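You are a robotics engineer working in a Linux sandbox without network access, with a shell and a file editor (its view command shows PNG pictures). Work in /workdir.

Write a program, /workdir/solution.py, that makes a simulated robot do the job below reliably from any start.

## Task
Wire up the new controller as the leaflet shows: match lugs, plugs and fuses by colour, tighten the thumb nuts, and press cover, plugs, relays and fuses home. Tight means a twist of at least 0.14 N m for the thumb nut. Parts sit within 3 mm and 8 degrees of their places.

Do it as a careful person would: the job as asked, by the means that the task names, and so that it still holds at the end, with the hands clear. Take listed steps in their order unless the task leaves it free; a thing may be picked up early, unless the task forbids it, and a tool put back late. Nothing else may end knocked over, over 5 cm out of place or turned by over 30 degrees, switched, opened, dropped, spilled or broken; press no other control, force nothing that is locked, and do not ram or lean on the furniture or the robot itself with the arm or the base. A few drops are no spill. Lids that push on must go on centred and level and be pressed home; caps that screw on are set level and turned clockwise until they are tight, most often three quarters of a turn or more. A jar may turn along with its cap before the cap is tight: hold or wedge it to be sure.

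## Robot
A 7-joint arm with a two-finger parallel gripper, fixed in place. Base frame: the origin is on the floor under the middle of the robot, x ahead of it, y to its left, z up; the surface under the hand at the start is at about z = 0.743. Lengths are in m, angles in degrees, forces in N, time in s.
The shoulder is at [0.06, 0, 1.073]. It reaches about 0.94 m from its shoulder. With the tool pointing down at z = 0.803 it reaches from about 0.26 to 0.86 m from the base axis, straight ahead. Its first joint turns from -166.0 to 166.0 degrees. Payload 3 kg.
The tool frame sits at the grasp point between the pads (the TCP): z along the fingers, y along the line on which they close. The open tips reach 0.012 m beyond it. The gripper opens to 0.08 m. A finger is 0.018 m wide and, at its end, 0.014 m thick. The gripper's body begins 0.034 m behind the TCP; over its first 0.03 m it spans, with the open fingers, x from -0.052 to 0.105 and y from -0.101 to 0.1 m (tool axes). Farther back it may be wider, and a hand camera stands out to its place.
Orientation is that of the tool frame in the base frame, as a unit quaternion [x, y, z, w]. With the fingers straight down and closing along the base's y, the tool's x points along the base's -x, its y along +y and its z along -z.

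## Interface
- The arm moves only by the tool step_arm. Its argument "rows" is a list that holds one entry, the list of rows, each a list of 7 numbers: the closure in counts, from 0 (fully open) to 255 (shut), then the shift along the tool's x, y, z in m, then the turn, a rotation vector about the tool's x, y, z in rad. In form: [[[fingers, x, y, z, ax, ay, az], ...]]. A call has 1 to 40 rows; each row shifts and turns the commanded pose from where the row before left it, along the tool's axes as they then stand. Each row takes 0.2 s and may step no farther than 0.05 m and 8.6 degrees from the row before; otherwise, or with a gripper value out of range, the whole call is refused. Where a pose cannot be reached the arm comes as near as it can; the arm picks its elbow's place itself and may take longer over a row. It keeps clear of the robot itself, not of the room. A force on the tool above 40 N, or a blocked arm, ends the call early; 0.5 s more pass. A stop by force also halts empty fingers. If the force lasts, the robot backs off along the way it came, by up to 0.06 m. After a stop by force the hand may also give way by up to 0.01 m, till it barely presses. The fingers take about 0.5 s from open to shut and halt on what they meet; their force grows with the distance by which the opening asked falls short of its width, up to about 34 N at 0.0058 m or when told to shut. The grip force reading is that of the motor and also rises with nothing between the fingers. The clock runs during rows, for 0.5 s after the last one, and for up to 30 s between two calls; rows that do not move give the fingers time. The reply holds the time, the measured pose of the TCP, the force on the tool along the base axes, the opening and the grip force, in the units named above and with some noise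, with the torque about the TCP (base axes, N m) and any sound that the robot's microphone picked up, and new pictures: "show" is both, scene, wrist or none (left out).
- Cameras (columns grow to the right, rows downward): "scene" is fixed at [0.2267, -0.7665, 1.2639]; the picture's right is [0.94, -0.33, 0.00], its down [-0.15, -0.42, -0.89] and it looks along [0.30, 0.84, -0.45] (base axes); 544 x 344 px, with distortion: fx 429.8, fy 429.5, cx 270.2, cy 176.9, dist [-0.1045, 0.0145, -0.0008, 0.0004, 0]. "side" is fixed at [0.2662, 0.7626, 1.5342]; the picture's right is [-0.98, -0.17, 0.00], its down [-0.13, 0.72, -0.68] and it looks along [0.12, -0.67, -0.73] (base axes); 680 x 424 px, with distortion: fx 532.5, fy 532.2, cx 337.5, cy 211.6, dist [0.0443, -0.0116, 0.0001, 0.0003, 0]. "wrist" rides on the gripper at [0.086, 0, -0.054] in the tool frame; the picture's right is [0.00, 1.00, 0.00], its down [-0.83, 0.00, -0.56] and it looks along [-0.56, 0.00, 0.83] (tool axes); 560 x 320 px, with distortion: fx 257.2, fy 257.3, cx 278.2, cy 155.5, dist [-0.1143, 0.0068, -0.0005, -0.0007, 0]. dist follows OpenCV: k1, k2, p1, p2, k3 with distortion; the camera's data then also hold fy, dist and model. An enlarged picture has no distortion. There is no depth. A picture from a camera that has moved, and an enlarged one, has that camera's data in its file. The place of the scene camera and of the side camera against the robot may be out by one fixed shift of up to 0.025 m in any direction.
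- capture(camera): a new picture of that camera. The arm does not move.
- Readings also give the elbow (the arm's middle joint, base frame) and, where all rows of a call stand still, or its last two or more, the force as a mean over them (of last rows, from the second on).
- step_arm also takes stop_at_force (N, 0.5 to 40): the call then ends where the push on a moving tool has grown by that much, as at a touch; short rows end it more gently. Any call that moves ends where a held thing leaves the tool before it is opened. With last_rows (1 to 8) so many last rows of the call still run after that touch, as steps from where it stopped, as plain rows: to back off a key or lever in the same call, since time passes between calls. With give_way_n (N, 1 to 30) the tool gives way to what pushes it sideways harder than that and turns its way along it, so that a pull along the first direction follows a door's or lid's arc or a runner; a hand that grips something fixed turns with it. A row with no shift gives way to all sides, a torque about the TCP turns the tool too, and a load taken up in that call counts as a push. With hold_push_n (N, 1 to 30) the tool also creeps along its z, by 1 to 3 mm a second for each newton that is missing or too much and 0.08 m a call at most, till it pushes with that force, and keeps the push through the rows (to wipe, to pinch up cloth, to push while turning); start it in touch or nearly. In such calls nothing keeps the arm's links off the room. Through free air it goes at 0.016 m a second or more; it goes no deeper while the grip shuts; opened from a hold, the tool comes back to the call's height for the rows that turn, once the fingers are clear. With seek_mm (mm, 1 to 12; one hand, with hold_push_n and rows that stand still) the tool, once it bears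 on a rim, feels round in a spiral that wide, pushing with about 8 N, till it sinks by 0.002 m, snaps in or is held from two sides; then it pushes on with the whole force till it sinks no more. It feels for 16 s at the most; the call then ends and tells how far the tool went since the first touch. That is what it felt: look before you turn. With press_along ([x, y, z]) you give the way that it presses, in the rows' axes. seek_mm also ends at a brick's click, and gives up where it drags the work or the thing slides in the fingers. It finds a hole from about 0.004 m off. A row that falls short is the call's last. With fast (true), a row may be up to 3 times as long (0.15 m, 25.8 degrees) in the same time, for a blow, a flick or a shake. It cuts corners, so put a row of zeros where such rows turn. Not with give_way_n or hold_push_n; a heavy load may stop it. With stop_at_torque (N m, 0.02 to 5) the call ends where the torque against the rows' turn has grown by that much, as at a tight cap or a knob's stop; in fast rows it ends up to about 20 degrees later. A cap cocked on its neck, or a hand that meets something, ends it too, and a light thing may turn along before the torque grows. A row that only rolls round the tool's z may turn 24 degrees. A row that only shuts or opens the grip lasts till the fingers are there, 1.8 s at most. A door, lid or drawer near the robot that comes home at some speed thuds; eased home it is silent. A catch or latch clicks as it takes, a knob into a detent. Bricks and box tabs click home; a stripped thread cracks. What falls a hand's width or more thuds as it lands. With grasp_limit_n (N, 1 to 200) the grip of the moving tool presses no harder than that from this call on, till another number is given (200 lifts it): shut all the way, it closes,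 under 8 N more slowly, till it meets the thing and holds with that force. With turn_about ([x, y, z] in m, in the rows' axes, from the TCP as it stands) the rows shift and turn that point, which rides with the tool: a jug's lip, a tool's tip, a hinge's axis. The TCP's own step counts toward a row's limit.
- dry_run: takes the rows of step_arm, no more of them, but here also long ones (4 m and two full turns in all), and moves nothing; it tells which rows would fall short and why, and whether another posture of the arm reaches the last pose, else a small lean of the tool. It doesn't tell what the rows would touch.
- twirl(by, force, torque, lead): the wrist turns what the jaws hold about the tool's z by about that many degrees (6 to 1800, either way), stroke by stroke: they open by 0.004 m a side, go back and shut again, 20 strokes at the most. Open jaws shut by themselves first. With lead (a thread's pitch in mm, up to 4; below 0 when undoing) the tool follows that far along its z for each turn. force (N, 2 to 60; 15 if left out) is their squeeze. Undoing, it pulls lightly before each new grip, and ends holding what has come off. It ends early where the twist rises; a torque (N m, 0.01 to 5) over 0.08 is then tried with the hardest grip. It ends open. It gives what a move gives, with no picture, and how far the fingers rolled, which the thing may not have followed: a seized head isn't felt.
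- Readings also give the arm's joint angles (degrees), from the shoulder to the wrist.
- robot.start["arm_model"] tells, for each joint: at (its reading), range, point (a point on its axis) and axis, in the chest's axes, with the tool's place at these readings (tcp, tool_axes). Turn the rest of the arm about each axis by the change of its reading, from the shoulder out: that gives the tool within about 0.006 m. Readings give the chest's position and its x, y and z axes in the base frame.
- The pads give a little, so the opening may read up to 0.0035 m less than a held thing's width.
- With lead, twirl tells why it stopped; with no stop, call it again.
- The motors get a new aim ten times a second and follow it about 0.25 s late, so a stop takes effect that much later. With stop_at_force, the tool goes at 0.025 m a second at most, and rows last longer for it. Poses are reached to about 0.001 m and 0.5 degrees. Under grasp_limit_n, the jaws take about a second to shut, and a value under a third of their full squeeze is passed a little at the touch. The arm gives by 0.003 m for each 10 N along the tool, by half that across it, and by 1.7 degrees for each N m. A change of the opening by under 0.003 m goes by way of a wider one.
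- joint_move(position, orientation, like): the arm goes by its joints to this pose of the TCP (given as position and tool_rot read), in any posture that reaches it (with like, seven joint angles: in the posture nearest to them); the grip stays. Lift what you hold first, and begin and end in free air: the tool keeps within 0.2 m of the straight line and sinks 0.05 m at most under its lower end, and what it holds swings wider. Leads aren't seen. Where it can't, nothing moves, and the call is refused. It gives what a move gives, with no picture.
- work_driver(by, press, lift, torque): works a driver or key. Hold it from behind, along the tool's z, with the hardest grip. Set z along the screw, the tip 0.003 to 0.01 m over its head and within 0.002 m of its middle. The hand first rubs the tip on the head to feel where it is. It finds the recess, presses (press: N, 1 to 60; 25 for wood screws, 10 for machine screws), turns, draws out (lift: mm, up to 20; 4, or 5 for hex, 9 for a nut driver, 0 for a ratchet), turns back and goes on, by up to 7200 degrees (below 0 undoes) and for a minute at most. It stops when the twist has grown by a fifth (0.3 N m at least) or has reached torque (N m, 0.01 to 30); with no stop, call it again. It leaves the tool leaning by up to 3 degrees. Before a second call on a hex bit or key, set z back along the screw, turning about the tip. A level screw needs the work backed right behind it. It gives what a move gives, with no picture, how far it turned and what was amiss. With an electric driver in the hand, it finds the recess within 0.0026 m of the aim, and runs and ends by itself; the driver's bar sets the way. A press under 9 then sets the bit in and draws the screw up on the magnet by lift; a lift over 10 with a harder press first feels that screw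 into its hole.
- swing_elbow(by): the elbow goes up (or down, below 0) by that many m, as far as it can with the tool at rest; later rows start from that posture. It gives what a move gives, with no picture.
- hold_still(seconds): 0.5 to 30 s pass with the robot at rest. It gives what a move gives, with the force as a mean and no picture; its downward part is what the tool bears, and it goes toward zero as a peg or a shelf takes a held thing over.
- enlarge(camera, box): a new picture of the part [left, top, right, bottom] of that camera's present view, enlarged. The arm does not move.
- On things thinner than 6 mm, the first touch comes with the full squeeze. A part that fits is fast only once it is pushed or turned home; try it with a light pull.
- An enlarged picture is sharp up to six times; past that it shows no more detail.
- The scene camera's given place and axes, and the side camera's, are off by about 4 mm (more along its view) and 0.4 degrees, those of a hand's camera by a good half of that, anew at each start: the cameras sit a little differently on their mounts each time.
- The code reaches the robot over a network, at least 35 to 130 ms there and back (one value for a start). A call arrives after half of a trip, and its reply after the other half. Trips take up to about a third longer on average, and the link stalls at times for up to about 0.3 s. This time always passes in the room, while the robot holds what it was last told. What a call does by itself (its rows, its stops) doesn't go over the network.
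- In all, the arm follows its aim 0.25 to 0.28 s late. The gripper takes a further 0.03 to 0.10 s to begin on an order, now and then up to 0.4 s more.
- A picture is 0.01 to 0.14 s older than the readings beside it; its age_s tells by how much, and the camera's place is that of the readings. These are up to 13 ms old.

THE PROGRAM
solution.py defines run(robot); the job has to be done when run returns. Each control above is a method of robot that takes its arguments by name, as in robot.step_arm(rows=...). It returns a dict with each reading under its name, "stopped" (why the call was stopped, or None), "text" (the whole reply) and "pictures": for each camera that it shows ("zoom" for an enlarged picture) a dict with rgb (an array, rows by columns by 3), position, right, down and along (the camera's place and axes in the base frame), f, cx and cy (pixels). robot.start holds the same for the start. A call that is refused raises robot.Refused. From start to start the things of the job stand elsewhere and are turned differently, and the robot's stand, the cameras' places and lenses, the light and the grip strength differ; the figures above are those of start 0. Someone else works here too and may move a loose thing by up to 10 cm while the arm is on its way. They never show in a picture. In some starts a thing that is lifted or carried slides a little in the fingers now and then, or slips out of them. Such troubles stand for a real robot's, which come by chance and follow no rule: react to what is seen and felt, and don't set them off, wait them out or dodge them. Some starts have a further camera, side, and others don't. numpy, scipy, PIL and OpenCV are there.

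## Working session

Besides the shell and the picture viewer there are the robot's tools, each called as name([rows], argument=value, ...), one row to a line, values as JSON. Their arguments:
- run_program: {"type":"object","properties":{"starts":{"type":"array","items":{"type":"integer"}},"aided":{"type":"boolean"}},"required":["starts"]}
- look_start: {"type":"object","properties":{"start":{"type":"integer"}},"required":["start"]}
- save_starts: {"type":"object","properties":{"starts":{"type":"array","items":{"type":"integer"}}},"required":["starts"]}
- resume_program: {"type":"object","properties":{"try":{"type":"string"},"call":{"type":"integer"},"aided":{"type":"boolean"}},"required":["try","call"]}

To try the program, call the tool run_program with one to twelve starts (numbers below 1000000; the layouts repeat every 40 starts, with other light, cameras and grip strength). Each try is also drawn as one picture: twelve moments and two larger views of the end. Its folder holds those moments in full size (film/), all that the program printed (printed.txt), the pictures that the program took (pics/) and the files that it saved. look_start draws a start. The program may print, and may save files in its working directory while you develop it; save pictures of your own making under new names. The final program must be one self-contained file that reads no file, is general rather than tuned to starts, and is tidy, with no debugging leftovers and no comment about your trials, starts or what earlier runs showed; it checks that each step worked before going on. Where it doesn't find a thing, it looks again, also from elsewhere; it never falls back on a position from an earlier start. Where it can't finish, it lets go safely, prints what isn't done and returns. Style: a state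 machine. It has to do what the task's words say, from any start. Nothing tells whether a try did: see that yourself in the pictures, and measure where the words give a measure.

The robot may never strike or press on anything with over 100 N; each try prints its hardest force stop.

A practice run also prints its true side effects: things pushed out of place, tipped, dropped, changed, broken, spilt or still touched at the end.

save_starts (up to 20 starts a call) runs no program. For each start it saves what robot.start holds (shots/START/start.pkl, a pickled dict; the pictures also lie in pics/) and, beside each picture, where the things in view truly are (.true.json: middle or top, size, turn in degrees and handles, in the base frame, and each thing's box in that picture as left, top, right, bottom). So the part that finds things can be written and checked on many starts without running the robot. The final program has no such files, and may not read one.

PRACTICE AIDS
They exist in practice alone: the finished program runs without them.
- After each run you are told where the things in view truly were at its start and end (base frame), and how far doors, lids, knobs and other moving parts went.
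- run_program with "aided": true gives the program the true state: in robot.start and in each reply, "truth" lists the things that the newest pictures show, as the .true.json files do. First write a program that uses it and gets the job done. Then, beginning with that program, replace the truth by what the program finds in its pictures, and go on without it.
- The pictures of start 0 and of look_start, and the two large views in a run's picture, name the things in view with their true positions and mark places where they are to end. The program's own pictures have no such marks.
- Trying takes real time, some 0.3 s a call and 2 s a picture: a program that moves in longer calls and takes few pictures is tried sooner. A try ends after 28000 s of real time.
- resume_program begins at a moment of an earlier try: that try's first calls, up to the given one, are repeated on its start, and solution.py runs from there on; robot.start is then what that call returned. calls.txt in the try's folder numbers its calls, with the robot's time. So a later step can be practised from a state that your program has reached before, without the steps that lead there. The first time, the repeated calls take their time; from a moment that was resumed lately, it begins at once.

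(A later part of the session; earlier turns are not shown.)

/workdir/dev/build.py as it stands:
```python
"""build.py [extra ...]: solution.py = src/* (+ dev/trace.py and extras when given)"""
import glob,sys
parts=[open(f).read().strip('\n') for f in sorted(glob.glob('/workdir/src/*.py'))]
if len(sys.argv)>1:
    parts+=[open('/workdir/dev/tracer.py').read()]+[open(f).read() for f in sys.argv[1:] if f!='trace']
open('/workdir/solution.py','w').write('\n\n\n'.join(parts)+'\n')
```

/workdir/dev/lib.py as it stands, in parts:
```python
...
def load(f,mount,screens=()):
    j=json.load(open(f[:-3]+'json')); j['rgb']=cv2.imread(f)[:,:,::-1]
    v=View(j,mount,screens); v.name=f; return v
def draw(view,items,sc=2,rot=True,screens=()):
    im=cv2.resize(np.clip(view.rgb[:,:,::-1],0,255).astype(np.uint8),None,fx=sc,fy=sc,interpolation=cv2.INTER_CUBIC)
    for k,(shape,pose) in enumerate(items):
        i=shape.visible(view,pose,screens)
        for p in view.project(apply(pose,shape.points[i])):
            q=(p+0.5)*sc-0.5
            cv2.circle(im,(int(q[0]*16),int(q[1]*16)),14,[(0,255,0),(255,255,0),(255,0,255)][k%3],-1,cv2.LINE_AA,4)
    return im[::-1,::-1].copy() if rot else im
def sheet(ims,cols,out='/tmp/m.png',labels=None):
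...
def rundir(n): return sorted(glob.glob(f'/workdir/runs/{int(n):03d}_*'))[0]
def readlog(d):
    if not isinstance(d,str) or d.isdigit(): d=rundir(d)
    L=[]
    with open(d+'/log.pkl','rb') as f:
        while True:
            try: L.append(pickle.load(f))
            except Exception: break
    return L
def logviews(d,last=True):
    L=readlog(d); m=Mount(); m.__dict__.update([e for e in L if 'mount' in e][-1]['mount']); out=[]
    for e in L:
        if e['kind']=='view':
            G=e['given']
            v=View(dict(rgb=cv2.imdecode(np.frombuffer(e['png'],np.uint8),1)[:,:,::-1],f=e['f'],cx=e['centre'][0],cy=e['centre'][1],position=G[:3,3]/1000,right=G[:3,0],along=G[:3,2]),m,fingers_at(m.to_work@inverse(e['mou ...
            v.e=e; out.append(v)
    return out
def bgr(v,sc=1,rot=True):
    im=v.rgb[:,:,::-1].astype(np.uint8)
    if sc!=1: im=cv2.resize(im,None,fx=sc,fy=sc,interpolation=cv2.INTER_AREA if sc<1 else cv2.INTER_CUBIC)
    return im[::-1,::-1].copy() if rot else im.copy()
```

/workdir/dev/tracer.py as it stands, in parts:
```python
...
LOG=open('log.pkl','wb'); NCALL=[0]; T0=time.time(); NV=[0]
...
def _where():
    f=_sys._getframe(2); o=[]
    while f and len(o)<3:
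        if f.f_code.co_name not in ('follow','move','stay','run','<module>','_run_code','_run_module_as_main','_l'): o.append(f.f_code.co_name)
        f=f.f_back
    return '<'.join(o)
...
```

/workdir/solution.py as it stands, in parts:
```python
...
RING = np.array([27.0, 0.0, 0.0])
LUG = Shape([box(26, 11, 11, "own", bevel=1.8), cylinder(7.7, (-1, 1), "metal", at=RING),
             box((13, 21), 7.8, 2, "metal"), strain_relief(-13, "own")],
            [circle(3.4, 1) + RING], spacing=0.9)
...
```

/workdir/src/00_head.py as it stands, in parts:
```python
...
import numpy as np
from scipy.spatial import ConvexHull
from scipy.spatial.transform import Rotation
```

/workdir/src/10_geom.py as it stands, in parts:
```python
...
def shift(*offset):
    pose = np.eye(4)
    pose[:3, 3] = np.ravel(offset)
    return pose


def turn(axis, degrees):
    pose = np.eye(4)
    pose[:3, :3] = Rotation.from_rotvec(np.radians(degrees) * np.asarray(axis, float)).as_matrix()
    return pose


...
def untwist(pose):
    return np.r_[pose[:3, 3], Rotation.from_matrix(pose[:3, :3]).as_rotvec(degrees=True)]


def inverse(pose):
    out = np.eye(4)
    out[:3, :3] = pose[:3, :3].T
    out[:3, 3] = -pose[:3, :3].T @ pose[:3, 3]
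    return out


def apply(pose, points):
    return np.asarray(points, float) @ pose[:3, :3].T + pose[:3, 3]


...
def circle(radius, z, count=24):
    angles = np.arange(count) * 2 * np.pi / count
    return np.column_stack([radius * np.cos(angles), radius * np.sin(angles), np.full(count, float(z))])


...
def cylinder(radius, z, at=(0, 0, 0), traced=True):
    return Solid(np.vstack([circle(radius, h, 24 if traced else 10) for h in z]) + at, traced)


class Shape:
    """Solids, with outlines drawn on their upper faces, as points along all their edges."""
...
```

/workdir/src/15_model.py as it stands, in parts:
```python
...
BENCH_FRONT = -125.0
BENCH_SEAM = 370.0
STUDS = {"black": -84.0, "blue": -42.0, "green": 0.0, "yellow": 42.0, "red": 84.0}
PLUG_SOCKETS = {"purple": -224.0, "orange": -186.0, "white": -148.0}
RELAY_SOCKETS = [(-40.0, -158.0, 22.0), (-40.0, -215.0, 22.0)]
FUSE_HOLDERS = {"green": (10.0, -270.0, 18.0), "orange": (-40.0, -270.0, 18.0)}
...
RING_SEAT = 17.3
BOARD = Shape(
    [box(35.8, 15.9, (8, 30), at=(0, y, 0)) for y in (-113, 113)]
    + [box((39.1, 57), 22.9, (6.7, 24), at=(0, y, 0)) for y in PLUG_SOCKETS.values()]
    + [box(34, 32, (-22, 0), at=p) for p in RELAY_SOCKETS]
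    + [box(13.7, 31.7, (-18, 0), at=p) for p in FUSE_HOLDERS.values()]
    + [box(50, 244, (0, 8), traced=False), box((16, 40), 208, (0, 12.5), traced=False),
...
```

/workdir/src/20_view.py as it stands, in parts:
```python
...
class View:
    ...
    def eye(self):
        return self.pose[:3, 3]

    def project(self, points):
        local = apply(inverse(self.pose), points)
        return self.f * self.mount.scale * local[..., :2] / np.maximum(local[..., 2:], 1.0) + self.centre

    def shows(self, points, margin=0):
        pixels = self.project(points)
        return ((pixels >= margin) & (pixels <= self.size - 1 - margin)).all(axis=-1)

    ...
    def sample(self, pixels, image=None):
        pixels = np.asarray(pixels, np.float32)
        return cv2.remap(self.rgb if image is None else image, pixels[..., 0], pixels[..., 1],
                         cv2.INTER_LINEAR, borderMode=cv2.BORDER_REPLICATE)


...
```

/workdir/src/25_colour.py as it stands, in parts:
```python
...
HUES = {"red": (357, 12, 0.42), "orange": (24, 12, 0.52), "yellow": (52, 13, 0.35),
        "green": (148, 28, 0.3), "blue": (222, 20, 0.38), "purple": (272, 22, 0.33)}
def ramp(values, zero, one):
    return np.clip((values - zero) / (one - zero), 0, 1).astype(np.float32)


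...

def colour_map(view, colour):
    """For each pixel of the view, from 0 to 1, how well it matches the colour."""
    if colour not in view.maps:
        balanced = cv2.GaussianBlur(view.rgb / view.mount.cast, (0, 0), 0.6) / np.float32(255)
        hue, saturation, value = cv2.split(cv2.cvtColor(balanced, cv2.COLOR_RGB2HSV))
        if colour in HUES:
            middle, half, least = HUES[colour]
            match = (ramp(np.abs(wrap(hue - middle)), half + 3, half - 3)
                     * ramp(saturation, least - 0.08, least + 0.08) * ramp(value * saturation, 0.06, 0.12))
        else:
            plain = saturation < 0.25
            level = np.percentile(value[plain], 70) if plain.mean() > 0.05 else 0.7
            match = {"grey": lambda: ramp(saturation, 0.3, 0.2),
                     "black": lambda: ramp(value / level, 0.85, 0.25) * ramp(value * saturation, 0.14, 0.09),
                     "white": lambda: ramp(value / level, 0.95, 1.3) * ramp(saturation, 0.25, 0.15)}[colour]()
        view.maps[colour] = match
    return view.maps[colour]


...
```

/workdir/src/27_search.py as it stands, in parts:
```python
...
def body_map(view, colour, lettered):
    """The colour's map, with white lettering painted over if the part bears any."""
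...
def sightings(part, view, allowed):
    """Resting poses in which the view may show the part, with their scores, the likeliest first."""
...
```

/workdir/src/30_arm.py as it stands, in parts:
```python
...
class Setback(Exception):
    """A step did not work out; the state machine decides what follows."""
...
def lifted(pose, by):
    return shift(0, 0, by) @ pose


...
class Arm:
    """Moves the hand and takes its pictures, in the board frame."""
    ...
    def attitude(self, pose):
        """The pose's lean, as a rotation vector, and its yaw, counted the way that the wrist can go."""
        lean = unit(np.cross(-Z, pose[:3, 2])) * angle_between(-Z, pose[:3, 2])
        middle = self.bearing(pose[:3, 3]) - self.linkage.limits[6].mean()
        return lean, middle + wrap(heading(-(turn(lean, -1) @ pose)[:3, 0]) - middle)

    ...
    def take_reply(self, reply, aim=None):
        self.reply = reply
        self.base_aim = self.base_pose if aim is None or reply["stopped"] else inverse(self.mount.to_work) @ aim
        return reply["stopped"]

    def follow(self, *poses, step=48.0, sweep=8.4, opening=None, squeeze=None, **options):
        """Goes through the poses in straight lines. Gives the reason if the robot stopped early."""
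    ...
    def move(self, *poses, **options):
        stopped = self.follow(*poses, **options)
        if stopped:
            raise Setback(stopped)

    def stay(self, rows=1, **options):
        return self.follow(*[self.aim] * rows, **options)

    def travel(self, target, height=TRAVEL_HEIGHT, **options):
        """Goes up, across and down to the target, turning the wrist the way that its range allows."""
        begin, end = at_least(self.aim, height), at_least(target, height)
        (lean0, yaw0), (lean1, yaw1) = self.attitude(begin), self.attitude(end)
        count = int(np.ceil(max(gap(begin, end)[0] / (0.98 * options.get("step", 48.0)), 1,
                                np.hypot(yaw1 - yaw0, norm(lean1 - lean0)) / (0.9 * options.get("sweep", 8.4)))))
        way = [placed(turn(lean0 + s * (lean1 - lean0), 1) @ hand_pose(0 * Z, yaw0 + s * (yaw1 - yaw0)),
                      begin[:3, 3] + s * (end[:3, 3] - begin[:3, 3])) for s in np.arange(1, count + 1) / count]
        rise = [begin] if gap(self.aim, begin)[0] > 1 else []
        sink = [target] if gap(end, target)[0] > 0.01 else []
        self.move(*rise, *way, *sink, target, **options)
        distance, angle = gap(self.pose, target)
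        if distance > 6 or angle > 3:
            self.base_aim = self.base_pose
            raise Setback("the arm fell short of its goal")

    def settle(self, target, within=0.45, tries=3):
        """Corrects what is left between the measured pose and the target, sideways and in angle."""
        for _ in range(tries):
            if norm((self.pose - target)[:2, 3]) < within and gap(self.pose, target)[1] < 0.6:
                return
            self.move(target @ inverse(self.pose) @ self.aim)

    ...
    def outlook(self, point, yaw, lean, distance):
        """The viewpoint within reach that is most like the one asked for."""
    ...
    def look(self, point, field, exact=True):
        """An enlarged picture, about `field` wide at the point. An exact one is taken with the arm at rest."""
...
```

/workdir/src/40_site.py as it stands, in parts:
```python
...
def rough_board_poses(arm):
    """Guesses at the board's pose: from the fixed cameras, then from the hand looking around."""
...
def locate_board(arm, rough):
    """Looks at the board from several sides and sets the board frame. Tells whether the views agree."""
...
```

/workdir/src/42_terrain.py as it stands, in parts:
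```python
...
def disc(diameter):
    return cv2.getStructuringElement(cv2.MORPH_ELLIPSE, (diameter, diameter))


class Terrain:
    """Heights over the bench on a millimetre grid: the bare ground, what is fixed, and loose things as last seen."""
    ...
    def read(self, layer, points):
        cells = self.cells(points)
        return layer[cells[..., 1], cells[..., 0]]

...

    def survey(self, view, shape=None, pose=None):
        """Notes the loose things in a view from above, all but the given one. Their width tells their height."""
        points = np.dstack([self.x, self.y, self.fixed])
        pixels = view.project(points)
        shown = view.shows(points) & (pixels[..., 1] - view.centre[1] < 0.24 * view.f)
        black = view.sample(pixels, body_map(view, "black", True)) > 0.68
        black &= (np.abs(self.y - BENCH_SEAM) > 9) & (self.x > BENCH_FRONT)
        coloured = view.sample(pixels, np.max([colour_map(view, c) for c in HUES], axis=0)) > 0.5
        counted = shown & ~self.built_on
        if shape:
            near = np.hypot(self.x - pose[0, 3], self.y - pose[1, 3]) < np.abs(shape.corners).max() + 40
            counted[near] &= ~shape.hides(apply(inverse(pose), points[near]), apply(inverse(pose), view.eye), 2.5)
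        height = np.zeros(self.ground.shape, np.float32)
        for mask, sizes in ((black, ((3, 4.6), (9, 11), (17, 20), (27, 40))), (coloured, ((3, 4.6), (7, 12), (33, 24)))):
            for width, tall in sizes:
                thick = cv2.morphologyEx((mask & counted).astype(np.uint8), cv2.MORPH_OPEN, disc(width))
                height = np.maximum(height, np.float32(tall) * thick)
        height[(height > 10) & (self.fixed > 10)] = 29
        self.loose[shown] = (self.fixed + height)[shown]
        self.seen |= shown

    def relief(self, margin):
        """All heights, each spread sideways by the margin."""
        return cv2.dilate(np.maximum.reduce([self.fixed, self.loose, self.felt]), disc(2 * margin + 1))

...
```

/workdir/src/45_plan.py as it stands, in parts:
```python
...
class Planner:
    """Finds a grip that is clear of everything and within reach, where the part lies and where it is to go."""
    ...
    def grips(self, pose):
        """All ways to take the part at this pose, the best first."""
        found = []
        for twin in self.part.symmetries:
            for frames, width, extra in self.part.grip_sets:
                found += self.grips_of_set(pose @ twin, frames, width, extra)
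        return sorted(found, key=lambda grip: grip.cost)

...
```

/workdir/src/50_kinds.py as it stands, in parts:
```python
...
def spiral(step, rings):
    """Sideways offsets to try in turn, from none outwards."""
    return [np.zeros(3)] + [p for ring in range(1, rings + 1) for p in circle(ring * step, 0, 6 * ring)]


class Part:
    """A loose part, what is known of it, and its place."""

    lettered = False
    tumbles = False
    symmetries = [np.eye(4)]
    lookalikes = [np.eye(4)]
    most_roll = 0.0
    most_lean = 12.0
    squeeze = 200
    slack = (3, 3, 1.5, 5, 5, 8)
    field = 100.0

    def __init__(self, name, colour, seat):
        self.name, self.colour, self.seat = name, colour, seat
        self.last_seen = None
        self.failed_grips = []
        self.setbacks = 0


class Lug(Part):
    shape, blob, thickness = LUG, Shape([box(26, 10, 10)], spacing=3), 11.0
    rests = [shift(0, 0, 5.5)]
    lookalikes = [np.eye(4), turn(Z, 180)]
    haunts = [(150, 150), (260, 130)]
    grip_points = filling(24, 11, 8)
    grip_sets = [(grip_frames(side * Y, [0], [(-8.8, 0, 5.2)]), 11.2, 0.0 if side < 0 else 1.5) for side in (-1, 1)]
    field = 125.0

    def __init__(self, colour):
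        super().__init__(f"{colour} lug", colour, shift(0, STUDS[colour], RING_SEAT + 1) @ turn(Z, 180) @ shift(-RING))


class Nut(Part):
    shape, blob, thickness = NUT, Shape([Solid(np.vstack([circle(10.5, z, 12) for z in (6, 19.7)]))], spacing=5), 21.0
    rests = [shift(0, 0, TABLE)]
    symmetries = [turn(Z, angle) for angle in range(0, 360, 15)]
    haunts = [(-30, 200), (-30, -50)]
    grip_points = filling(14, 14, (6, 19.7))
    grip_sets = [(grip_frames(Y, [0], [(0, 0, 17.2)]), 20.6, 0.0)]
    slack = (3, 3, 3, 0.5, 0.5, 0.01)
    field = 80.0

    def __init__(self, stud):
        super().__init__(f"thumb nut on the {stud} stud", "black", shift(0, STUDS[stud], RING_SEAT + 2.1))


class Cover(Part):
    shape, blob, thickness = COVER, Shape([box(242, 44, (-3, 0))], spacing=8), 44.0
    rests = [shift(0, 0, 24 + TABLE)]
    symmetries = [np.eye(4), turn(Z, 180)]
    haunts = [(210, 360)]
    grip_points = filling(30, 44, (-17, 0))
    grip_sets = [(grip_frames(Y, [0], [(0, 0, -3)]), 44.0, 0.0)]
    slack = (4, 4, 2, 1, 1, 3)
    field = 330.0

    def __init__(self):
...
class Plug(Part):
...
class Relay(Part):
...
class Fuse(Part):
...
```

View /tmp/m.png

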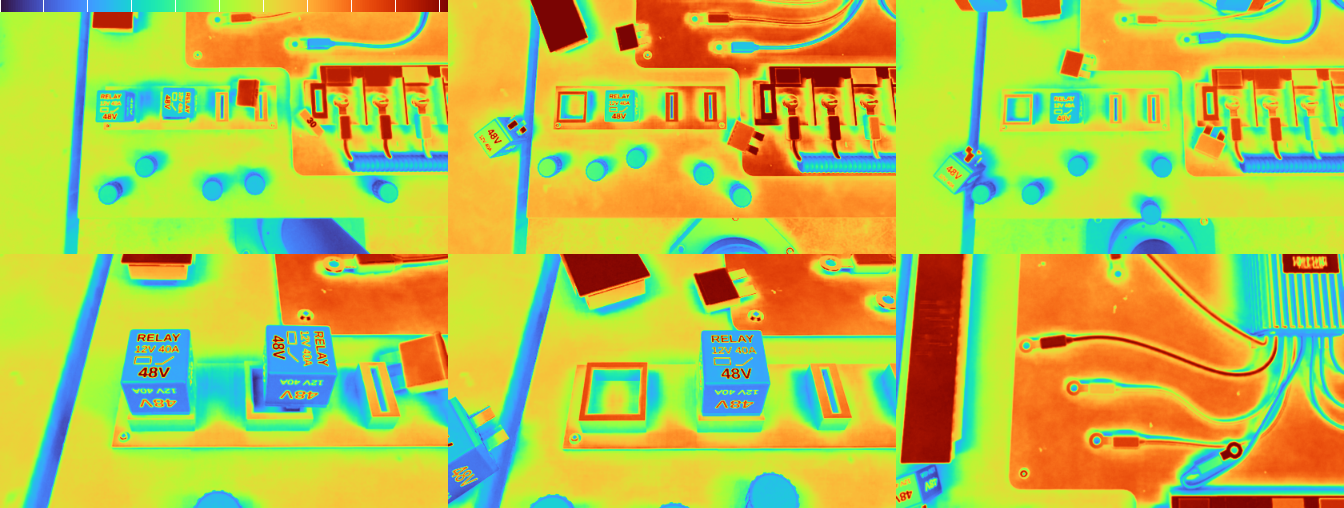

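```bash
cd /workdir && python3 - <<'E'
s=open('src/25_colour.py').read()
s=s.replace('''            plain = saturation < 0.25
            level = np.percentile(value[plain], 70) if plain.mean() > 0.05 else 0.7
''','''            level = ground_level(view, value)
''').replace('ramp(value / level, 0.85, 0.25)','ramp(value / level, 0.85, 0.3)').replace('ramp(value / level, 0.95, 1.3)','ramp(value / level, 0.98, 1.25)')
s=s.replace('def colour_map','''def ground_level(view, value):
    """The brightness of the ground around each pixel."""
    window = int(np.clip(12 * view.f / view.eye[2], 9, 31))
    return cv2.resize(percentile_filter(value[5::10, 5::10], 65, size=window), value.shape[::-1]) + 1e-3


def colour_map''')
open('src/25_colour.py','w').write(s)
s=open('src/00_head.py').read()
s=s.replace('from scipy.spatial import','from scipy.ndimage import percentile_filter\nfrom scipy.spatial import')
open('src/00_head.py','w').write(s)
s=open('src/42_terrain.py').read()
a=s.index('    def survey'); b=s.index('    def relief')
s=s[:a]+'''    def heights_in(self, view, shape, pose):
        """The heights of the loose things in one view, told by their width; infinite where it shows nothing."""
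        def pixels(above):
            return view.project(np.dstack([self.x, self.y, self.fixed + above]))

        others = np.ones(view.rgb.shape[:2], np.uint8)
        for solid in shape.solids if shape else []:
            cv2.fillConvexPoly(others, cv2.convexHull(np.rint(view.project(apply(pose, solid.corners))).astype(np.int32)), 0)
        for solid in BOARD.solids:
            if view.shows(solid.corners, -200).all():
                cv2.fillConvexPoly(others, cv2.convexHull(np.rint(view.project(solid.corners)).astype(np.int32)), 0)
        others = cv2.erode(others, disc(2 * int(1 + 1.5 * view.f / view.eye[2]) + 1))
        black = body_map(view, "black", True) * others
        coloured = np.max([colour_map(view, colour) for colour in HUES], axis=0) * others
        bench = (np.abs(self.y - BENCH_SEAM) > 9) & (self.x > BENCH_FRONT)
        height = np.zeros(self.ground.shape, np.float32)
        for tall, black_width, coloured_width in ((4.6, 3, 3), (11, 8, 7), (21, 15, 27), (30, 22, 60)):
            low, high = pixels(0.3 * tall), pixels(0.85 * tall)
            for image, width, where in ((black, black_width, bench), (coloured, coloured_width, True)):
                mask = (np.minimum(view.sample(low, image), view.sample(high, image)) > 0.58) & where
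                height[cv2.morphologyEx(mask.astype(np.uint8), cv2.MORPH_OPEN, disc(width)) > 0] = tall
        height[(height > 10) & (self.fixed > 10)] = 29
        height[self.built_on] = 0
        flat = pixels(0)
        shown = ((flat >= 0) & (flat < np.minimum(view.size, view.centre + (9 * view.f, 0.22 * view.f)))).all(axis=2)
        return np.where(shown, height, np.inf)

    def survey(self, views, shape=None, pose=None):
        """Notes the loose things that the views show, all but the given one."""
        height = np.min([self.heights_in(view, shape, pose) for view in views], axis=0)
        shown = np.isfinite(height)
        self.loose[shown] = (self.fixed + height)[shown]
        self.seen |= shown

'''+s[b:]
open('src/42_terrain.py','w').write(s)
E
cat > src/60_job.py <<'E'
# --------------------------------------------------------------------------- the job

BENCH_TILES = [(x, y) for x in (-30, 130, 280) for y in (-260, -30, 200, 430)]


class Job:
    """The state machine. Each state is a method that does one step and gives the next state."""

    MOST_SETBACKS = 8

    def __init__(self, robot):
        self.arm = Arm(robot)
        self.terrain = Terrain()
        self.board_guesses = rough_board_poses(self.arm)
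        self.parts = ([Lug(c) for c in STUDS] + [Nut(c) for c in STUDS] + [Cover()] + [Plug(c) for c in PLUG_SOCKETS]
                      + [Relay(n) for n in range(len(RELAY_SOCKETS))] + [Fuse(c) for c in FUSE_HOLDERS])
        self.to_do = list(self.parts)
        self.part = self.pose = self.grip = self.goal = self.held = None
        self.candidates, self.views = iter(()), []

    # ---- states

    def find_board(self):
        for rough, share in self.board_guesses:
            if share > 0.6 and locate_board(self.arm, rough):
                return self.next_part
        return self.finish

    def next_part(self):
        if not self.to_do:
            return self.finish
        self.part = self.to_do[0]
        self.candidates = self.look_around()
        return self.search

    def search(self):
        """Looks closely at each thing that may be the part, until one is."""
        for rough, wide in self.candidates:
            try:
                self.pose, self.views = self.part.identify(self.arm, self.terrain, rough, wide)
            except Setback:
                continue
            if self.pose is not None:
                self.part.last_seen = self.pose[:2, 3]
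                self.terrain.survey([wide, *self.views], self.part.shape, self.pose)
                return self.plan
        raise Setback("it is nowhere to be seen")

    def plan(self):
        planner = Planner(self.arm, self.terrain, self.part)
        route = planner.route(planner.grips(self.pose), [self.part.seat], self.part.most_lean)
        if not route:
            raise Setback("there is no room to grip it")
        _, self.grip, self.goal = route
        return self.pick_up

    def pick_up(self):
        arm, part, grip = self.arm, self.part, self.grip
        arm.travel(lifted(grip.hand, 50), opening=grip.opening)
        view = arm.look(part.middle(self.pose), part.field)
        pose, quality = fit(part.shape, self.pose, [view], (1, 1, 0.5, 1, 1, 2))
        if quality < part.least_quality:
            raise Setback("it is no longer where it was seen")
        pose, _ = fit(part.shape, pose, [view, *self.views], part.slack, (0.9, 0.6, 0.45))
        hand = shift((pose - self.pose)[:3, 3]) @ grip.hand
        arm.move(lifted(hand, part.depth_below_top(grip) + 4), step=12)
        arm.settle(arm.aim)
        if arm.touch(hand, 4):
            short = arm.pose[2, 3] - hand[2, 3]
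            arm.move(lifted(arm.aim, 0.6))
            if short > 3:
                part.failed_grips.append(grip.hand)
                raise Setback("the fingers met something beside it")
        arm.stay(opening=0, squeeze=part.squeeze)
        self.held = inverse(arm.pose) @ hand @ grip.held
        self.held[1, 3] = grip.held[1, 3]
        self.check_width()
        arm.move(lifted(arm.aim, 10), lifted(arm.aim, 45), step=12)
        return self.carry

    def carry(self):
        arm, part = self.arm, self.part
        self.check_width()
        arm.travel(lifted(part.entry(self.goal), 12) @ inverse(self.held), height=part.carrying_height, step=30)
        self.check_width()
        self.held = part.pose_in_hand(arm, self.held)
        return self.put_in

    def put_in(self):
        self.part.install(self.arm, self.held)
        self.held = None
        return self.check

    def check(self):
        if not self.part.is_home(self.arm):
            raise Setback("it does not sit in its place")
        self.terrain.install(self.part.shape, self.part.seat)
        self.to_do.remove(self.part)
        return self.next_part

    def recover(self):
        return self.finish

    def finish(self):
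        return None

    # ---- helpers

    def look_around(self):
        """Rough poses of things that may be the part, each with its view: first where it is likeliest, then everywhere."""
        part = self.part
        likely = ([] if part.last_seen is None else [tuple(part.last_seen)]) + part.haunts
        for spots, yaw, lean in ((likely, 0, part.survey_lean), (likely, 70, 10), (BENCH_TILES, 0, part.survey_lean)):
            for spot in spots:
                point = np.array([*spot, 5.0])
                try:
                    self.arm.travel(self.arm.outlook(point, yaw, lean, 320))
                except Setback:
                    continue
                view = self.arm.look(point, part.survey_field, exact=False)
                for pose, score in sightings(part, view, self.terrain.is_open)[:4]:
                    if score > 0.42:
                        yield pose, view

    def check_width(self):
        if not -3.6 < self.arm.width - self.grip.width < 1.6:
            raise Setback("the fingers do not hold it as planned")


def run(robot):
    job = Job(robot)
    state = job.find_board
    while state:
        try:
            state = state()
        except (Setback, robot.Refused) as trouble:
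            print(f"{job.part.name if job.part else 'board'}: {trouble}")
            state = job.recover
E
python3 - <<'E'
s=open('/workdir/src/50_kinds.py').read()
s=s.replace('''    field = 100.0

''','''    field = 100.0
    survey_field = 420.0
    survey_lean = -3.0
    least_quality = 0.5
    carrying_height = 75.0
    way_in = (0, 0, 12)

''',1)
s=s.replace('''        self.setbacks = 0
''','''        self.setbacks = 0

    def middle(self, pose):
        return apply(pose, (self.shape.corners.min(axis=0) + self.shape.corners.max(axis=0)) / 2)

    def entry(self, goal):
        """The pose just before the part goes in."""
        return shift(self.way_in) @ goal

    def depth_below_top(self, grip):
        """How far below the part's highest point the fingertips get."""
        return max(0.0, apply(grip.hand @ grip.held, self.shape.corners)[:, 2].max() - grip.hand[2, 3] + 15)

    def identify(self, arm, terrain, rough, wide):
        """The part's pose from a closer look at a sighting, or None if it is something else, and the views taken."""
        view = arm.look(rough[:3, 3], 1.3 * self.field)
        fits = [fit(self.shape, rough @ twin, [view], self.slack, (3.0, 2.0, 1.4, 0.9, 0.6)) for twin in self.lookalikes]
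        pose, quality = max(fits, key=lambda f: f[1])
        return pose if quality > self.least_quality else None, [view]

    def pose_in_hand(self, arm, held):
        """Where the part now sits between the fingers; it may have slid."""
        view = arm.look(self.middle(arm.pose @ held), self.field)
        pose, quality = fit(self.shape, arm.pose @ held, [view], (0.5, 0.3, 0.5, 1.5, 2, 1), axes=arm.pose)
        return inverse(arm.pose) @ pose

    def seen_at_seat(self, arm, yaw, slack):
        """The part's offset from its place, in the board's axes, and how well the picture bears that out."""
        point = self.middle(self.seat)
        arm.travel(arm.outlook(point, yaw, 0, 150))
        pose, quality = fit(self.shape, self.seat, [arm.look(point, self.field)], slack, (3.0, 2.0, 1.4, 0.9, 0.6, 0.45),
                            screens=[(BOARD, np.eye(4))])
        return np.r_[(pose - self.seat)[:3, 3], untwist(pose @ inverse(self.seat))[3:]], quality

    def is_home(self, arm):
        offset, quality = self.seen_at_seat(arm, 0, (2, 2, 2, 4, 4, 8))
        print(offset, quality)
        return True
''')
s=s.replace('''turn(Z, 180) @ shift(-RING))
''','''turn(Z, 180) @ shift(-RING))

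    def install(self, arm, held):
        """Lowers the ring over the stud, feeling round if it lands on top of it."""
        for offset in spiral(1.3, 2):
            hand = shift(offset) @ self.seat @ inverse(held)
            arm.move(self.entry(hand), step=6)
            arm.settle(self.entry(hand))
            arm.touch(lifted(arm.aim, -self.way_in[2] - 1.5), 4)
            if apply(arm.pose @ held, RING)[2] < RING_SEAT + 4.5:
                arm.let_go(10)
                return
        raise Setback("the ring does not go over the stud")
''')
s=s.replace('''RING_SEAT + 2.1))
''','''RING_SEAT + 2.1))

    def install(self, arm, held):
        hand = self.seat @ inverse(held)
        arm.move(self.entry(hand), step=6)
        arm.settle(self.entry(hand))
        arm.touch(lifted(arm.aim, -self.way_in[2]), 4)
        print('nut at', (arm.pose @ held)[:3, 3])
        for _ in range(5):
            arm.take_reply(arm.robot.twirl(by=360, force=15, torque=0.2, lead=1.0))
            arm.look(self.middle(self.seat), 80)
        arm.let_go(6)
''')
open('/workdir/src/50_kinds.py','w').write(s)
s=open('/workdir/src/30_arm.py').read()
s=s.replace('''    def travel(self''','''    def touch(self, target, force, step=2.5):
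        """Goes slowly towards the target. Tells whether it met something on the way."""
        return bool(self.follow(target, step=step, stop_at_force=force))

    def let_go(self, slack, rise=30):
        self.stay(opening=self.width + slack)
        self.move(lifted(self.aim, rise), step=10)

    def travel(self''')
open('/workdir/src/30_arm.py','w').write(s)
E
cat >> dev/tracer.py <<'E'
_fit=fit
def fit(shape,guess,views,*a,**k):
    p,q=_fit(shape,guess,views,*a,**k)
    if shape is not BOARD and not QUIET: print(f'   fit {_sys._getframe(1).f_code.co_name} q{q:.2f} at{np.round(p[:3,3],1)} moved{np.round(np.r_[(p-guess)[:3,3],untwist(p@inverse(guess))[3:]],1)}')
    return p,q
QUIET=False
def _wrapstate(n):
    f=getattr(Job,n)
    def g(self):
        if n not in ('next_part','carry'): print(f'== {n} {self.part.name if self.part else ""} (after call {NCALL[0]}, cpu {time.process_time():.0f})')
        pickle.dump(dict(kind='state',n=NCALL[0],state=n,todo=[p.name for p in self.to_do],part=self.part and self.part.name,held=self.held,partpose=self.pose,goal=self.goal,grip=self.grip and self.grip.__dict__,offsets=self.arm.camera_offsets),LOG)
        return f(self)
    g.__name__=n; setattr(Job,n,g)
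for n in ('next_part','search','plan','pick_up','carry','put_in','set_down','check','recover','final_check','finish','nudge','mend'):
    if hasattr(Job,n): _wrapstate(n)
E
sed -i "s/'_l'): o.append/'_l','g'): o.append/; s/len(o)<3/len(o)<2/" dev/tracer.py
cat > ex/only.py <<'E'
_ji=Job.__init__
def _j(self,robot):
    _ji(self,robot); self.to_do=self.to_do[:6]
Job.__init__=_j
E
python3 dev/build.py ex/only.py; cd dev; python3 - <<'E'
from lib import *
import time
class R: start=pickle.load(open('/workdir/shots/0/start.pkl','rb'))
V=[v for v in logviews(f'/workdir/runs/010_start0') if 'locate' not in v.e['where']]
arm=Arm(R); arm.mount=V[0].mount; T=Terrain()
for p,v in [(Lug(c),V[1]) for c in STUDS]+[(Nut('red'),V[3]),(Cover(),V[2]),(Plug('white'),V[0])]:
    t=time.time(); r,q=sightings(p,v,T.is_open)[0]
    P,q2=max([fit(p.shape,r@tw,[v],p.slack,(3,2,1.4,1)) for tw in p.lookalikes],key=lambda f:f[1])
    T.survey([v],p.shape,P); pl=Planner(arm,T,p); g=pl.grips(P); r=pl.route(g,[p.seat],12)
    print(p.name,round(q,2),round(q2,2),untwist(P),len(g),r and (round(r[0],1),r[1].hand[:3,3],round(arm.attitude(r[1].hand)[1]),r[1].opening),round(time.time()-t,1))
E
```

```text
black lug 0.75 0.26 [113.51 -74.58   5.43  -0.53   1.06  89.33] 2 (np.float64(6.3), array([113.41, -83.24,  13.79]), -91, 20.2) 0.9
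blue lug 0.93 0.91 [ 96.7  190.68   4.95   0.99   3.46  92.86] 2 (np.float64(8.2), array([ 97.13, 182.11,  13.37]), 93, np.float64(20.41542625865071)) 0.6
green lug 0.9 0.93 [135.51 200.28   5.16  -2.17  -1.61  90.24] 2 (np.float64(8.1), array([135.55, 191.53,  13.42]), 90, np.float64(20.33193080365055)) 0.6
yellow lug 0.86 0.95 [193.29 216.83   4.88  -3.1    1.32  89.78] 2 (np.float64(8.0), array([193.27, 208.45,  13.52]), 90, 20.2) 0.8
red lug 0.93 0.97 [238.76 226.     5.26   1.81   1.18  65.24] 2 (np.float64(8.0), array([235.08, 218.01,  13.46]), 65, np.float64(20.278330000253504)) 0.6
thumb nut on the red stud 0.87 0.83 [ -84.48  178.62   -1.53   -0.06    0.04 -159.07] 24 None 0.7
cover 0.92 1.0 [202.38 329.68  21.37   1.27   0.8  178.48] 2 (np.float64(1.4), array([202.38, 329.68,  21.37]), 178, np.float64(53.1583196864749)) 0.8
white plug 0.61 0.99 [ 110.4  -235.17    5.5    -0.98   -0.12  -91.67] 2 (np.float64(6.1), array([ 110.44, -234.08,   17.65]), 88, np.float64(29.10455445607171)) 0.6
```

```bash
cd /workdir && sed -i 's/(0, 0, 17.2)/(0, 0, 21.2)/' src/50_kinds.py && python3 dev/build.py ex/only.py
```

```text
(no output)
```

run_program(starts=[0])

```text
start 0: the program ran to its end; ended at 137 s after 129 calls; force stops 0; side effects: wr blue lug is still touched; picture: runs/013_start0/film.png
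truly, at the start (base frame, m): red power lug middle [0.617, 0.283, 0.749], turned -115.0 degrees; yellow power lug middle [0.568, 0.274, 0.748], turned -90.0 degrees; green power lug middle [0.51, 0.258, 0.748], turned -90.0 degrees; blue power lug middle [0.471, 0.248, 0.748], turned -87.0 degrees; black power lug middle [0.441, 0.16, 0.748], turned -89.0 degrees; thumb nut middle [0.281, 0.379, 0.75], turned -93.0 degrees; thumb nut middle [0.308, 0.342, 0.75], turned -90.0 degrees; thumb nut middle [0.285, 0.272, 0.75], turned -87.0 degrees; thumb nut middle [0.29, 0.229, 0.75], turned -19.0 degrees; thumb nut middle [0.282, 0.092, 0.75], turned 156.0 degrees; terminal cover middle [0.577, 0.38, 0.752], turned -1.0 degrees; white throttle plug middle [0.485, -0.187, 0.749], turned -2.0 degrees; orange hall plug middle [0.55, -0.175, 0.749], turned 5.0 degrees; purple brake plug middle [0.606, -0.206, 0.749], turned 0.0 degrees; power relay middle [0.37, 0.37, 0.765], turned -90.0 degrees; power relay middle [0.373, 0.305, 0.765], turned 178.0 degrees
truly, at the end (base frame, m): red power lug middle [0.617, 0.283, 0.749], turned -115.0 degrees; yellow power lug middle [0.568, 0.274, 0.748], turned -90.0 degrees; green power lug middle [0.51, 0.258, 0.748], turned -90.0 degrees; blue power lug middle [0.398, 0.007, 0.769], turned 0.0 degrees; black power lug middle [0.393, -0.038, 0.761], turned -12.0 degrees; thumb nut middle [0.281, 0.379, 0.75], turned -93.0 degrees; thumb nut middle [0.308, 0.342, 0.75], turned -90.0 degrees; thumb nut middle [0.285, 0.272, 0.75], turned -87.0 degrees; thumb nut middle [0.29, 0.229, 0.75], turned -19.0 degrees; thumb nut middle [0.282, 0.092, 0.75], turned 156.0 degrees; terminal cover middle [0.577, 0.38, 0.752], turned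 -1.0 degrees; white throttle plug middle [0.485, -0.187, 0.749], turned -2.0 degrees; orange hall plug middle [0.55, -0.175, 0.749], turned 5.0 degrees; purple brake plug middle [0.606, -0.206, 0.749], turned 0.0 degrees; power relay middle [0.37, 0.37, 0.765], turned -90.0 degrees; power relay middle [0.373, 0.305, 0.765], turned 178.0 degrees
```

```bash
cd /workdir; sed -n '/== search/,$p' runs/013_start0/trace.txt | cut -c1-150 | head -60
```

```text
== search black lug (after call 18, cpu 2)
  #19 t25 travel<look_around p[ 84.9 149.6 236.7] y-0 l3 d[ 0.3 -0.4  0.6] F[-1.1 -0.5 -0.4] w80.0/0 
  #20 view 6 look_around<search at [150. 150.   5.]
  #21 view 7 identify<search at [ 67. 102.   6.]
   fit identify q0.80 at[ 66.6 101.9   5.4] moved[ 0.   0.3 -0.1  0.9  2.9  1.5]
   fit identify q0.44 at[ 66.8 101.8   4.8] moved[ 0.1  0.2 -0.7  4.1  3.5  2.5]
== plan black lug (after call 21, cpu 3)
== pick_up black lug (after call 21, cpu 3)
  #22 t30 travel<pick_up p[66.2 92.7 62.5] y-89 l1 d[-0.6 -0.2 -0.9] F[ 0.3  0.3 -0.5] w15.5/0 
  #23 view 8 pick_up at [ 66. 110.   5.]
   fit pick_up q0.78 at[ 66.1 102.    5.4] moved[-0.6  0.1  0.1  0.7  0.4 -1.1]
   fit pick_up q0.81 at[ 66.1 101.9   7.4] moved[ 0.1 -0.1  2.  -3.9 -0.6  0.2]
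  #24 t31 pick_up p[65.7 92.2 31.4] y-89 l1 d[-0.5 -0.7 -0.7] F[-0.3  0.1  0. ] w15.5/0 
  #25 t32 settle<pick_up p[67.  92.7 32.9] y-89 l1 d[ 0.2 -1.   0.1] F[ 0.1  1.1 -0.3] w15.5/0 
  #26 t32 settle<pick_up p[66.1 93.  31.8] y-89 l1 d[ 0.1 -0.9 -0.2] F[ 0.3  0.7 -0.6] w15.5/0 
  #27 t34 touch<pick_up p[66.7 91.8 15.3] y-89 l1 d[ 0.5 -1.1 -0.2] F[ 0.4 -1.2 -0.6] w15.5/0 
  #28 t35 pick_up p[66.7 92.  15. ] y-89 l1 d[ 0.5 -0.9 -0.5] F[-0.5  0.  -0.3] w11.5/34 mean force: [-0.09, -0.01, 0.18]
  #29 t37 pick_up p[66.5 92.4 59.6] y-89 l1 d[ 0.3 -0.5 -0.9] F[-0.2 -0.3  0.4] w11.5/34 
  #30 t40 travel<carry p[ 36.  -84.4  50.2] y-1 l0 d[-0.7 -0.4  0.1] F[ 0.1 -0.7  0. ] w11.5/34 
  #31 view 9 pose_in_hand<carry at [ 19. -84.  42.]
   fit pose_in_hand q0.72 at[ 26.  -84.4  42.1] moved[-0.3 -0.  -0.2  0.2 -1.9 -1.2]
== put_in black lug (after call 31, cpu 3)
  #32 t42 install<put_in p[ 37.3 -84.2  37.7] y1 l2 d[ 0.  -0.5 -0.3] F[ 0.7 -0.1 -0.3] w11.5/34 
  #33 t42 settle<install p[ 37.4 -83.2  37.7] y1 l2 d[ 0.2 -0.1 -0.5] F[ 0.4  0.3 -0.7] w11.5/34 
  #34 t43 settle<install p[ 37.  -84.6  38.5] y1 l2 d[-0.1 -1.   0. ] F[-0.1  0.4 -0.3] w11.5/34 
  #35 t44 settle<install p[ 37.4 -83.2  37.7] y1 l2 d[ 0.  -0.5 -0.2] F[ 0.6  0.3 -0.2] w11.5/34 
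  #36 t45 touch<install p[ 37.5 -83.1  35. ] y1 l2 d[0. 0. 0.] F[ 0.7  0.5 -0.3] w11.5/33 stopped in row 3: the force on the tool changed by as much a
  #37 t46 install<put_in p[ 38.3 -83.7  38.1] y1 l2 d[-0.3 -0.   0.1] F[-0.2 -0.9 -1.1] w11.5/34 
  #38 t47 touch<install p[ 37.8 -83.8  36.1] y1 l2 d[0. 0. 0.] F[0.8 0.5 0.2] w11.4/34 stopped in row 3: the force on the tool changed by as much as w
  #39 t48 install<put_in p[ 38.2 -82.8  38.1] y1 l2 d[ 0.3 -0.3  0.1] F[ 0.1 -0.3  0.1] w11.4/34 
  #40 t49 touch<install p[ 38.1 -82.7  35.4] y1 l2 d[0. 0. 0.] F[0.4 0.9 1.6] w11.4/34 stopped in row 3: the force on the tool changed by as much as w
  #41 t50 install<put_in p[ 37.  -82.5  38.7] y1 l2 d[0.4 0.  0.7] F[-0.1  0.  -0.9] w11.4/35 
  #42 t51 touch<install p[ 37.4 -82.3  34.4] y1 l2 d[0. 0. 0.] F[ 0.8 -0.5  0.3] w11.4/34 stopped in row 4: the force on the tool changed by as much a
  #43 t52 install<put_in p[ 35.  -84.1  37.3] y1 l2 d[-1.  -0.4 -0.7] F[-0.2 -0.3  0.6] w11.4/34 
  #44 t53 settle<install p[ 36.4 -83.6  38.5] y1 l2 d[-0.5 -0.4 -0.1] F[-0.1  0.   0.4] w11.4/33 
  #45 t55 touch<install p[ 36.7 -83.3  27.8] y1 l2 d[0. 0. 0.] F[-0.3  1.2 -0.6] w11.4/34 stopped in row 6: the force on the tool changed by as much a
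  #46 t56 let_go<install p[ 36.8 -83.3  27.8] y1 l2 d[ 0.1 -0.   0. ] F[-0.1 -1.4 -0.9] w20.8/0 mean force: [0.02, 0.12, 0.05]
  #47 t57 let_go<install p[ 36.7 -83.2  57.4] y1 l2 d[ 0.   0.1 -0.4] F[-0.3 -0.1  0.3] w20.8/0 
== check black lug (after call 47, cpu 3)
  #48 t58 travel<seen_at_seat p[ 39.3 -84.9  98.4] y-0 l0 d[-0.4 -0.9 -1. ] F[-0.3 -0.8  0.4] w20.8/0 
  #49 view 10 seen_at_seat<is_home at [ 19. -84.  18.]
   fit seen_at_seat q0.48 at[ 24.3 -86.1  20.8] moved[-2.7 -2.1  2.5 -1.9  4.1 -4.1]
[-2.66 -2.11  2.46 -1.91  4.05 -4.12] 0.4789473684210526
== search blue lug (after call 49, cpu 4)
  #50 t60 travel<look_around p[ 85.2 149.2 236.2] y0 l3 d[ 0.6 -0.8  0.1] F[-0.4 -0.2  0.9] w20.8/0 
  #51 view 11 look_around<search at [150. 150.   5.]
  #52 view 12 identify<search at [ 97. 190.   6.]
   fit identify q0.47 at[ 97.6 190.1   4.7] moved[ 0.3  0.1 -0.8 -4.2  3.7 -2.1]
   fit identify q0.74 at[ 97.3 190.    5.6] moved[-0.  -0.   0.1  0.3  3.2 -0.4]
== plan blue lug (after call 52, cpu 5)
== pick_up blue lug (after call 52, cpu 5)
  #53 t65 travel<pick_up p[ 98.3 181.   63.5] y-86 l0 d[ 0.4 -0.1 -0.2] F[-0.5  0.2  0.4] w20.8/0 
  #54 view 13 pick_up at [ 97. 198.   6.]
   fit pick_up q0.75 at[ 96.7 190.2   5.7] moved[-0.7  0.2  0.1  0.1  0.3 -1. ]
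   fit pick_up q0.71 at[ 96.8 190.1   7. ] moved[ 0.1 -0.1  1.3 -2.8  0.5  0.1]
  #55 t66 pick_up p[ 97.7 181.   32.6] y-86 l1 d[ 0.3 -0.2  1. ] F[0.3 0.1 0.6] w20.8/0 
  #56 t68 touch<pick_up p[ 97.2 181.6  16.1] y-86 l0 d[-0.1  0.4  1. ] F[0.4 0.8 0.4] w20.8/0 
  #57 t70 pick_up p[ 97.2 181.6  16.1] y-86 l0 d[-0.1  0.4  1. ] F[-0.3 -0.2 -0.4] w11.2/34 mean force: [0.01, 0.03, -0.13]
  #58 t71 pick_up p[ 96.9 180.9  61.1] y-86 l0 d[-0.5 -0.3  1. ] F[ 0.5 -0.3 -0.1] w11.2/34 
  #59 t74 travel<carry p[ 35.  -42.2  51.3] y0 l0 d[-0.4 -0.3 -0.2] F[ 0.6 -0.2 -0.5] w10.9/34 
```

```bash
cd /workdir && cat > dev/show.py <<'E'
"""show.py rundir cols scale views... : montage of logged views"""
from lib import *
d=sys.argv[1]; d=rundir(d) if d.isdigit() else '/workdir/runs/'+d
V=logviews(d); ks=[int(k) for k in sys.argv[4:]]
sheet([bgr(V[k],float(sys.argv[3])) for k in ks],int(sys.argv[2]),labels=[f"{V[k].e['number']} {V[k].e['where'].split('<')[0]}" for k in ks])
E
sed -n '/#59 /,$p' runs/013_start0/trace.txt | grep -E "fit|touch|:" | cut -c1-95 | head -24; cd dev; python3 show.py 13 3 0.9 6 7 8 9 10 14
```

```text
   fit pose_in_hand q0.72 at[ 26.6 -42.2  42.5] moved[ 0.   0.   0.3 -0.1  0.6 -0.4]
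  #62 t77 touch<install p[ 35.2 -41.9  36.9] y0 l1 d[0. 0. 0.] F[ 0.2 -0.9 -0.3] w10.9/34 stopp
  #66 t80 touch<install p[ 37.1 -42.   37.3] y0 l1 d[0. 0. 0.] F[0.2 0.2 0.7] w10.9/34 stopped 
  #70 t84 touch<install p[ 36.1 -40.9  37.1] y0 l1 d[0. 0. 0.] F[-0.6  0.7  2.1] w10.9/34 stopp
  #75 t88 touch<install p[ 34.4 -41.4  36.3] y1 l1 d[0. 0. 0.] F[-0.9  0.2  0.8] w10.9/34 stopp
  #80 t92 touch<install p[ 33.7 -41.   36.7] y0 l1 d[0. 0. 0.] F[ 0.3 -0.6  0.5] w10.9/34 stopp
  #84 t96 touch<install p[ 34.9 -43.1  37.3] y0 l1 d[0. 0. 0.] F[-0.2 -0.3 -0.1] w10.9/34 stopp
  #86 t98 touch<install p[ 35.7 -43.4  37.3] y0 l1 d[0. 0. 0.] F[-2.6 -0.1  7.6] w10.9/34 stopp
  #88 t100 touch<install p[ 37.6 -41.7  36.9] y0 l0 d[0. 0. 0.] F[ 0.7 -0.2  1.6] w10.9/34 stop
  #93 t104 touch<install p[ 37.9 -40.8  36.9] y0 l0 d[0. 0. 0.] F[-0.1 -0.2 -0.2] w10.9/34 stop
  #98 t108 touch<install p[ 37.1 -39.7  37.3] y-0 l1 d[0. 0. 0.] F[-0.6  0.6  0.5] w10.9/34 sto
  #101 t111 touch<install p[ 36.6 -39.7  37.1] y0 l1 d[0. 0. 0.] F[ 0.1  0.1 -0.1] w10.9/34 sto
  #104 t114 touch<install p[ 34.4 -40.   37. ] y1 l1 d[0. 0. 0.] F[-0.  -1.4  1. ] w10.9/34 sto
  #107 t117 touch<install p[ 33.2 -40.9  36.8] y0 l1 d[0. 0. 0.] F[ 0.3 -0.4  0.1] w10.9/34 sto
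  #112 t122 touch<install p[ 33.2 -41.8  31.5] y1 l0 d[0. 0. 0.] F[0.2 0.4 0.6] w10.9/34 stoppe
  #116 t126 touch<install p[ 33.9 -42.9  33.3] y0 l0 d[0. 0. 0.] F[-0.4  0.5  0.2] w10.9/34 sto
  #119 t128 touch<install p[ 33.9 -44.   37.2] y1 l0 d[0. 0. 0.] F[-0.5 -0.4 -0.3] w10.9/34 sto
  #122 t131 touch<install p[ 35.1 -44.   37.2] y1 l1 d[0. 0. 0.] F[1.  1.8 2.2] w10.9/34 stoppe
  #127 t135 touch<install p[ 36.6 -44.3  37. ] y0 l1 d[0. 0. 0.] F[-0.2 -0.4 -0.4] w10.9/34 sto
  #129 t137 touch<install p[ 38.  -43.1  36.8] y0 l1 d[0. 0. 0.] F[0.  0.3 0.9] w10.9/34 stoppe
blue lug: the ring does not go over the stud
```

View /tmp/m.png

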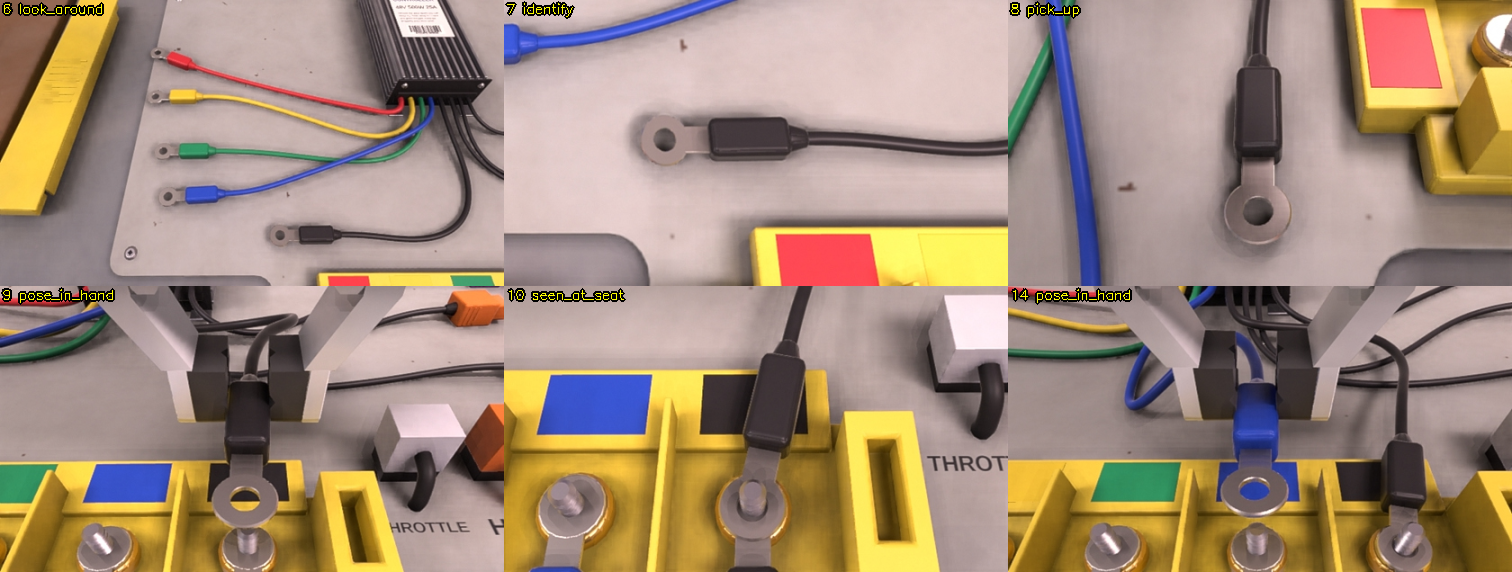

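```bash
cd /workdir/dev; python3 - <<'E'
from lib import *
V=logviews(13); print(untwist(V[0].mount.error),V[0].mount.scale,untwist(inverse(V[0].mount.to_work)))
ST=Shape([cylinder(2.5,(17.3,27),at=(0,y,0)) for y in STUDS.values()],[circle(7.6,17.3)+(0,y,0) for y in STUDS.values()],spacing=.7)
S=[e for e in readlog(13) if e['kind']=='state']; print(np.array(S[-1]['offsets']).T)
ims=[]
for k,e in zip((9,14),[e for e in S if e['state']=='put_in']):
    v=V[k]; P=v.e['pose']@e['held']; print(untwist(e['held']))
    ims.append(draw(v,[(BOARD,np.eye(4)),(LUG,P),(ST,np.eye(4))],2)[150:,260:960])
for k in range(15):
    p,q=fit(BOARD,np.eye(4),[V[k]],(3,3,3,.01,.01,.01)); print(k,untwist(p)[:3],round(q,2))
sheet(ims,2)
E
```

```text
[-1.14  0.32  3.7   0.1   0.15  0.05] 1.0006264949728938 [375.13  50.22 742.69   0.     0.     0.04]
[[-0.78 -0.33 -0.48 -0.94 -0.84 -0.81 -0.58 -0.69 -0.7  -0.7  -0.79 -0.88 -0.65 -0.66 -0.73 -1.03 -1.02 -0.89 -0.67]
 [ 0.49  0.68  0.15  0.42  0.54  0.29  0.6   1.02  1.01  1.01  0.63  0.68  0.43  0.47  0.34  0.43  0.25  0.72  0.61]
 [-0.09  0.14  0.    0.43  0.19  0.2  -0.02 -0.27 -0.28 -0.28  0.05 -0.03  0.1   0.2   0.1  -0.16 -0.15  0.31  0.11]]
[ 10.01  -0.04   8.02 179.63   1.71   3.15]
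[   8.38    0.02    8.83 -179.89   -0.69    0.97]
0 [ 0.05 -0.16  0.08] 0.95
1 [-0.03  0.12  0.01] 0.93
2 [0.01 0.09 0.39] 0.87
3 [-0.06  0.    0.03] 0.94
4 [ 0.08  0.15 -0.26] 0.86
5 [-0.03  0.    0.32] 1.0
6 [ 0.18 -0.18 -0.16] 1.0
7 [0.32 0.06 0.37] 1.0
8 [0.13 0.11 0.47] 0.9
9 [-0.23  0.03  0.41] 0.87
10 [-0.05 -0.11  0.35] 0.76
11 [ 0.35 -0.15 -0.17] 1.0
12 [0. 0. 0.] 0.0
13 [0. 0. 0.] 0.0
14 [-0.01 -0.23  0.31] 0.72
```

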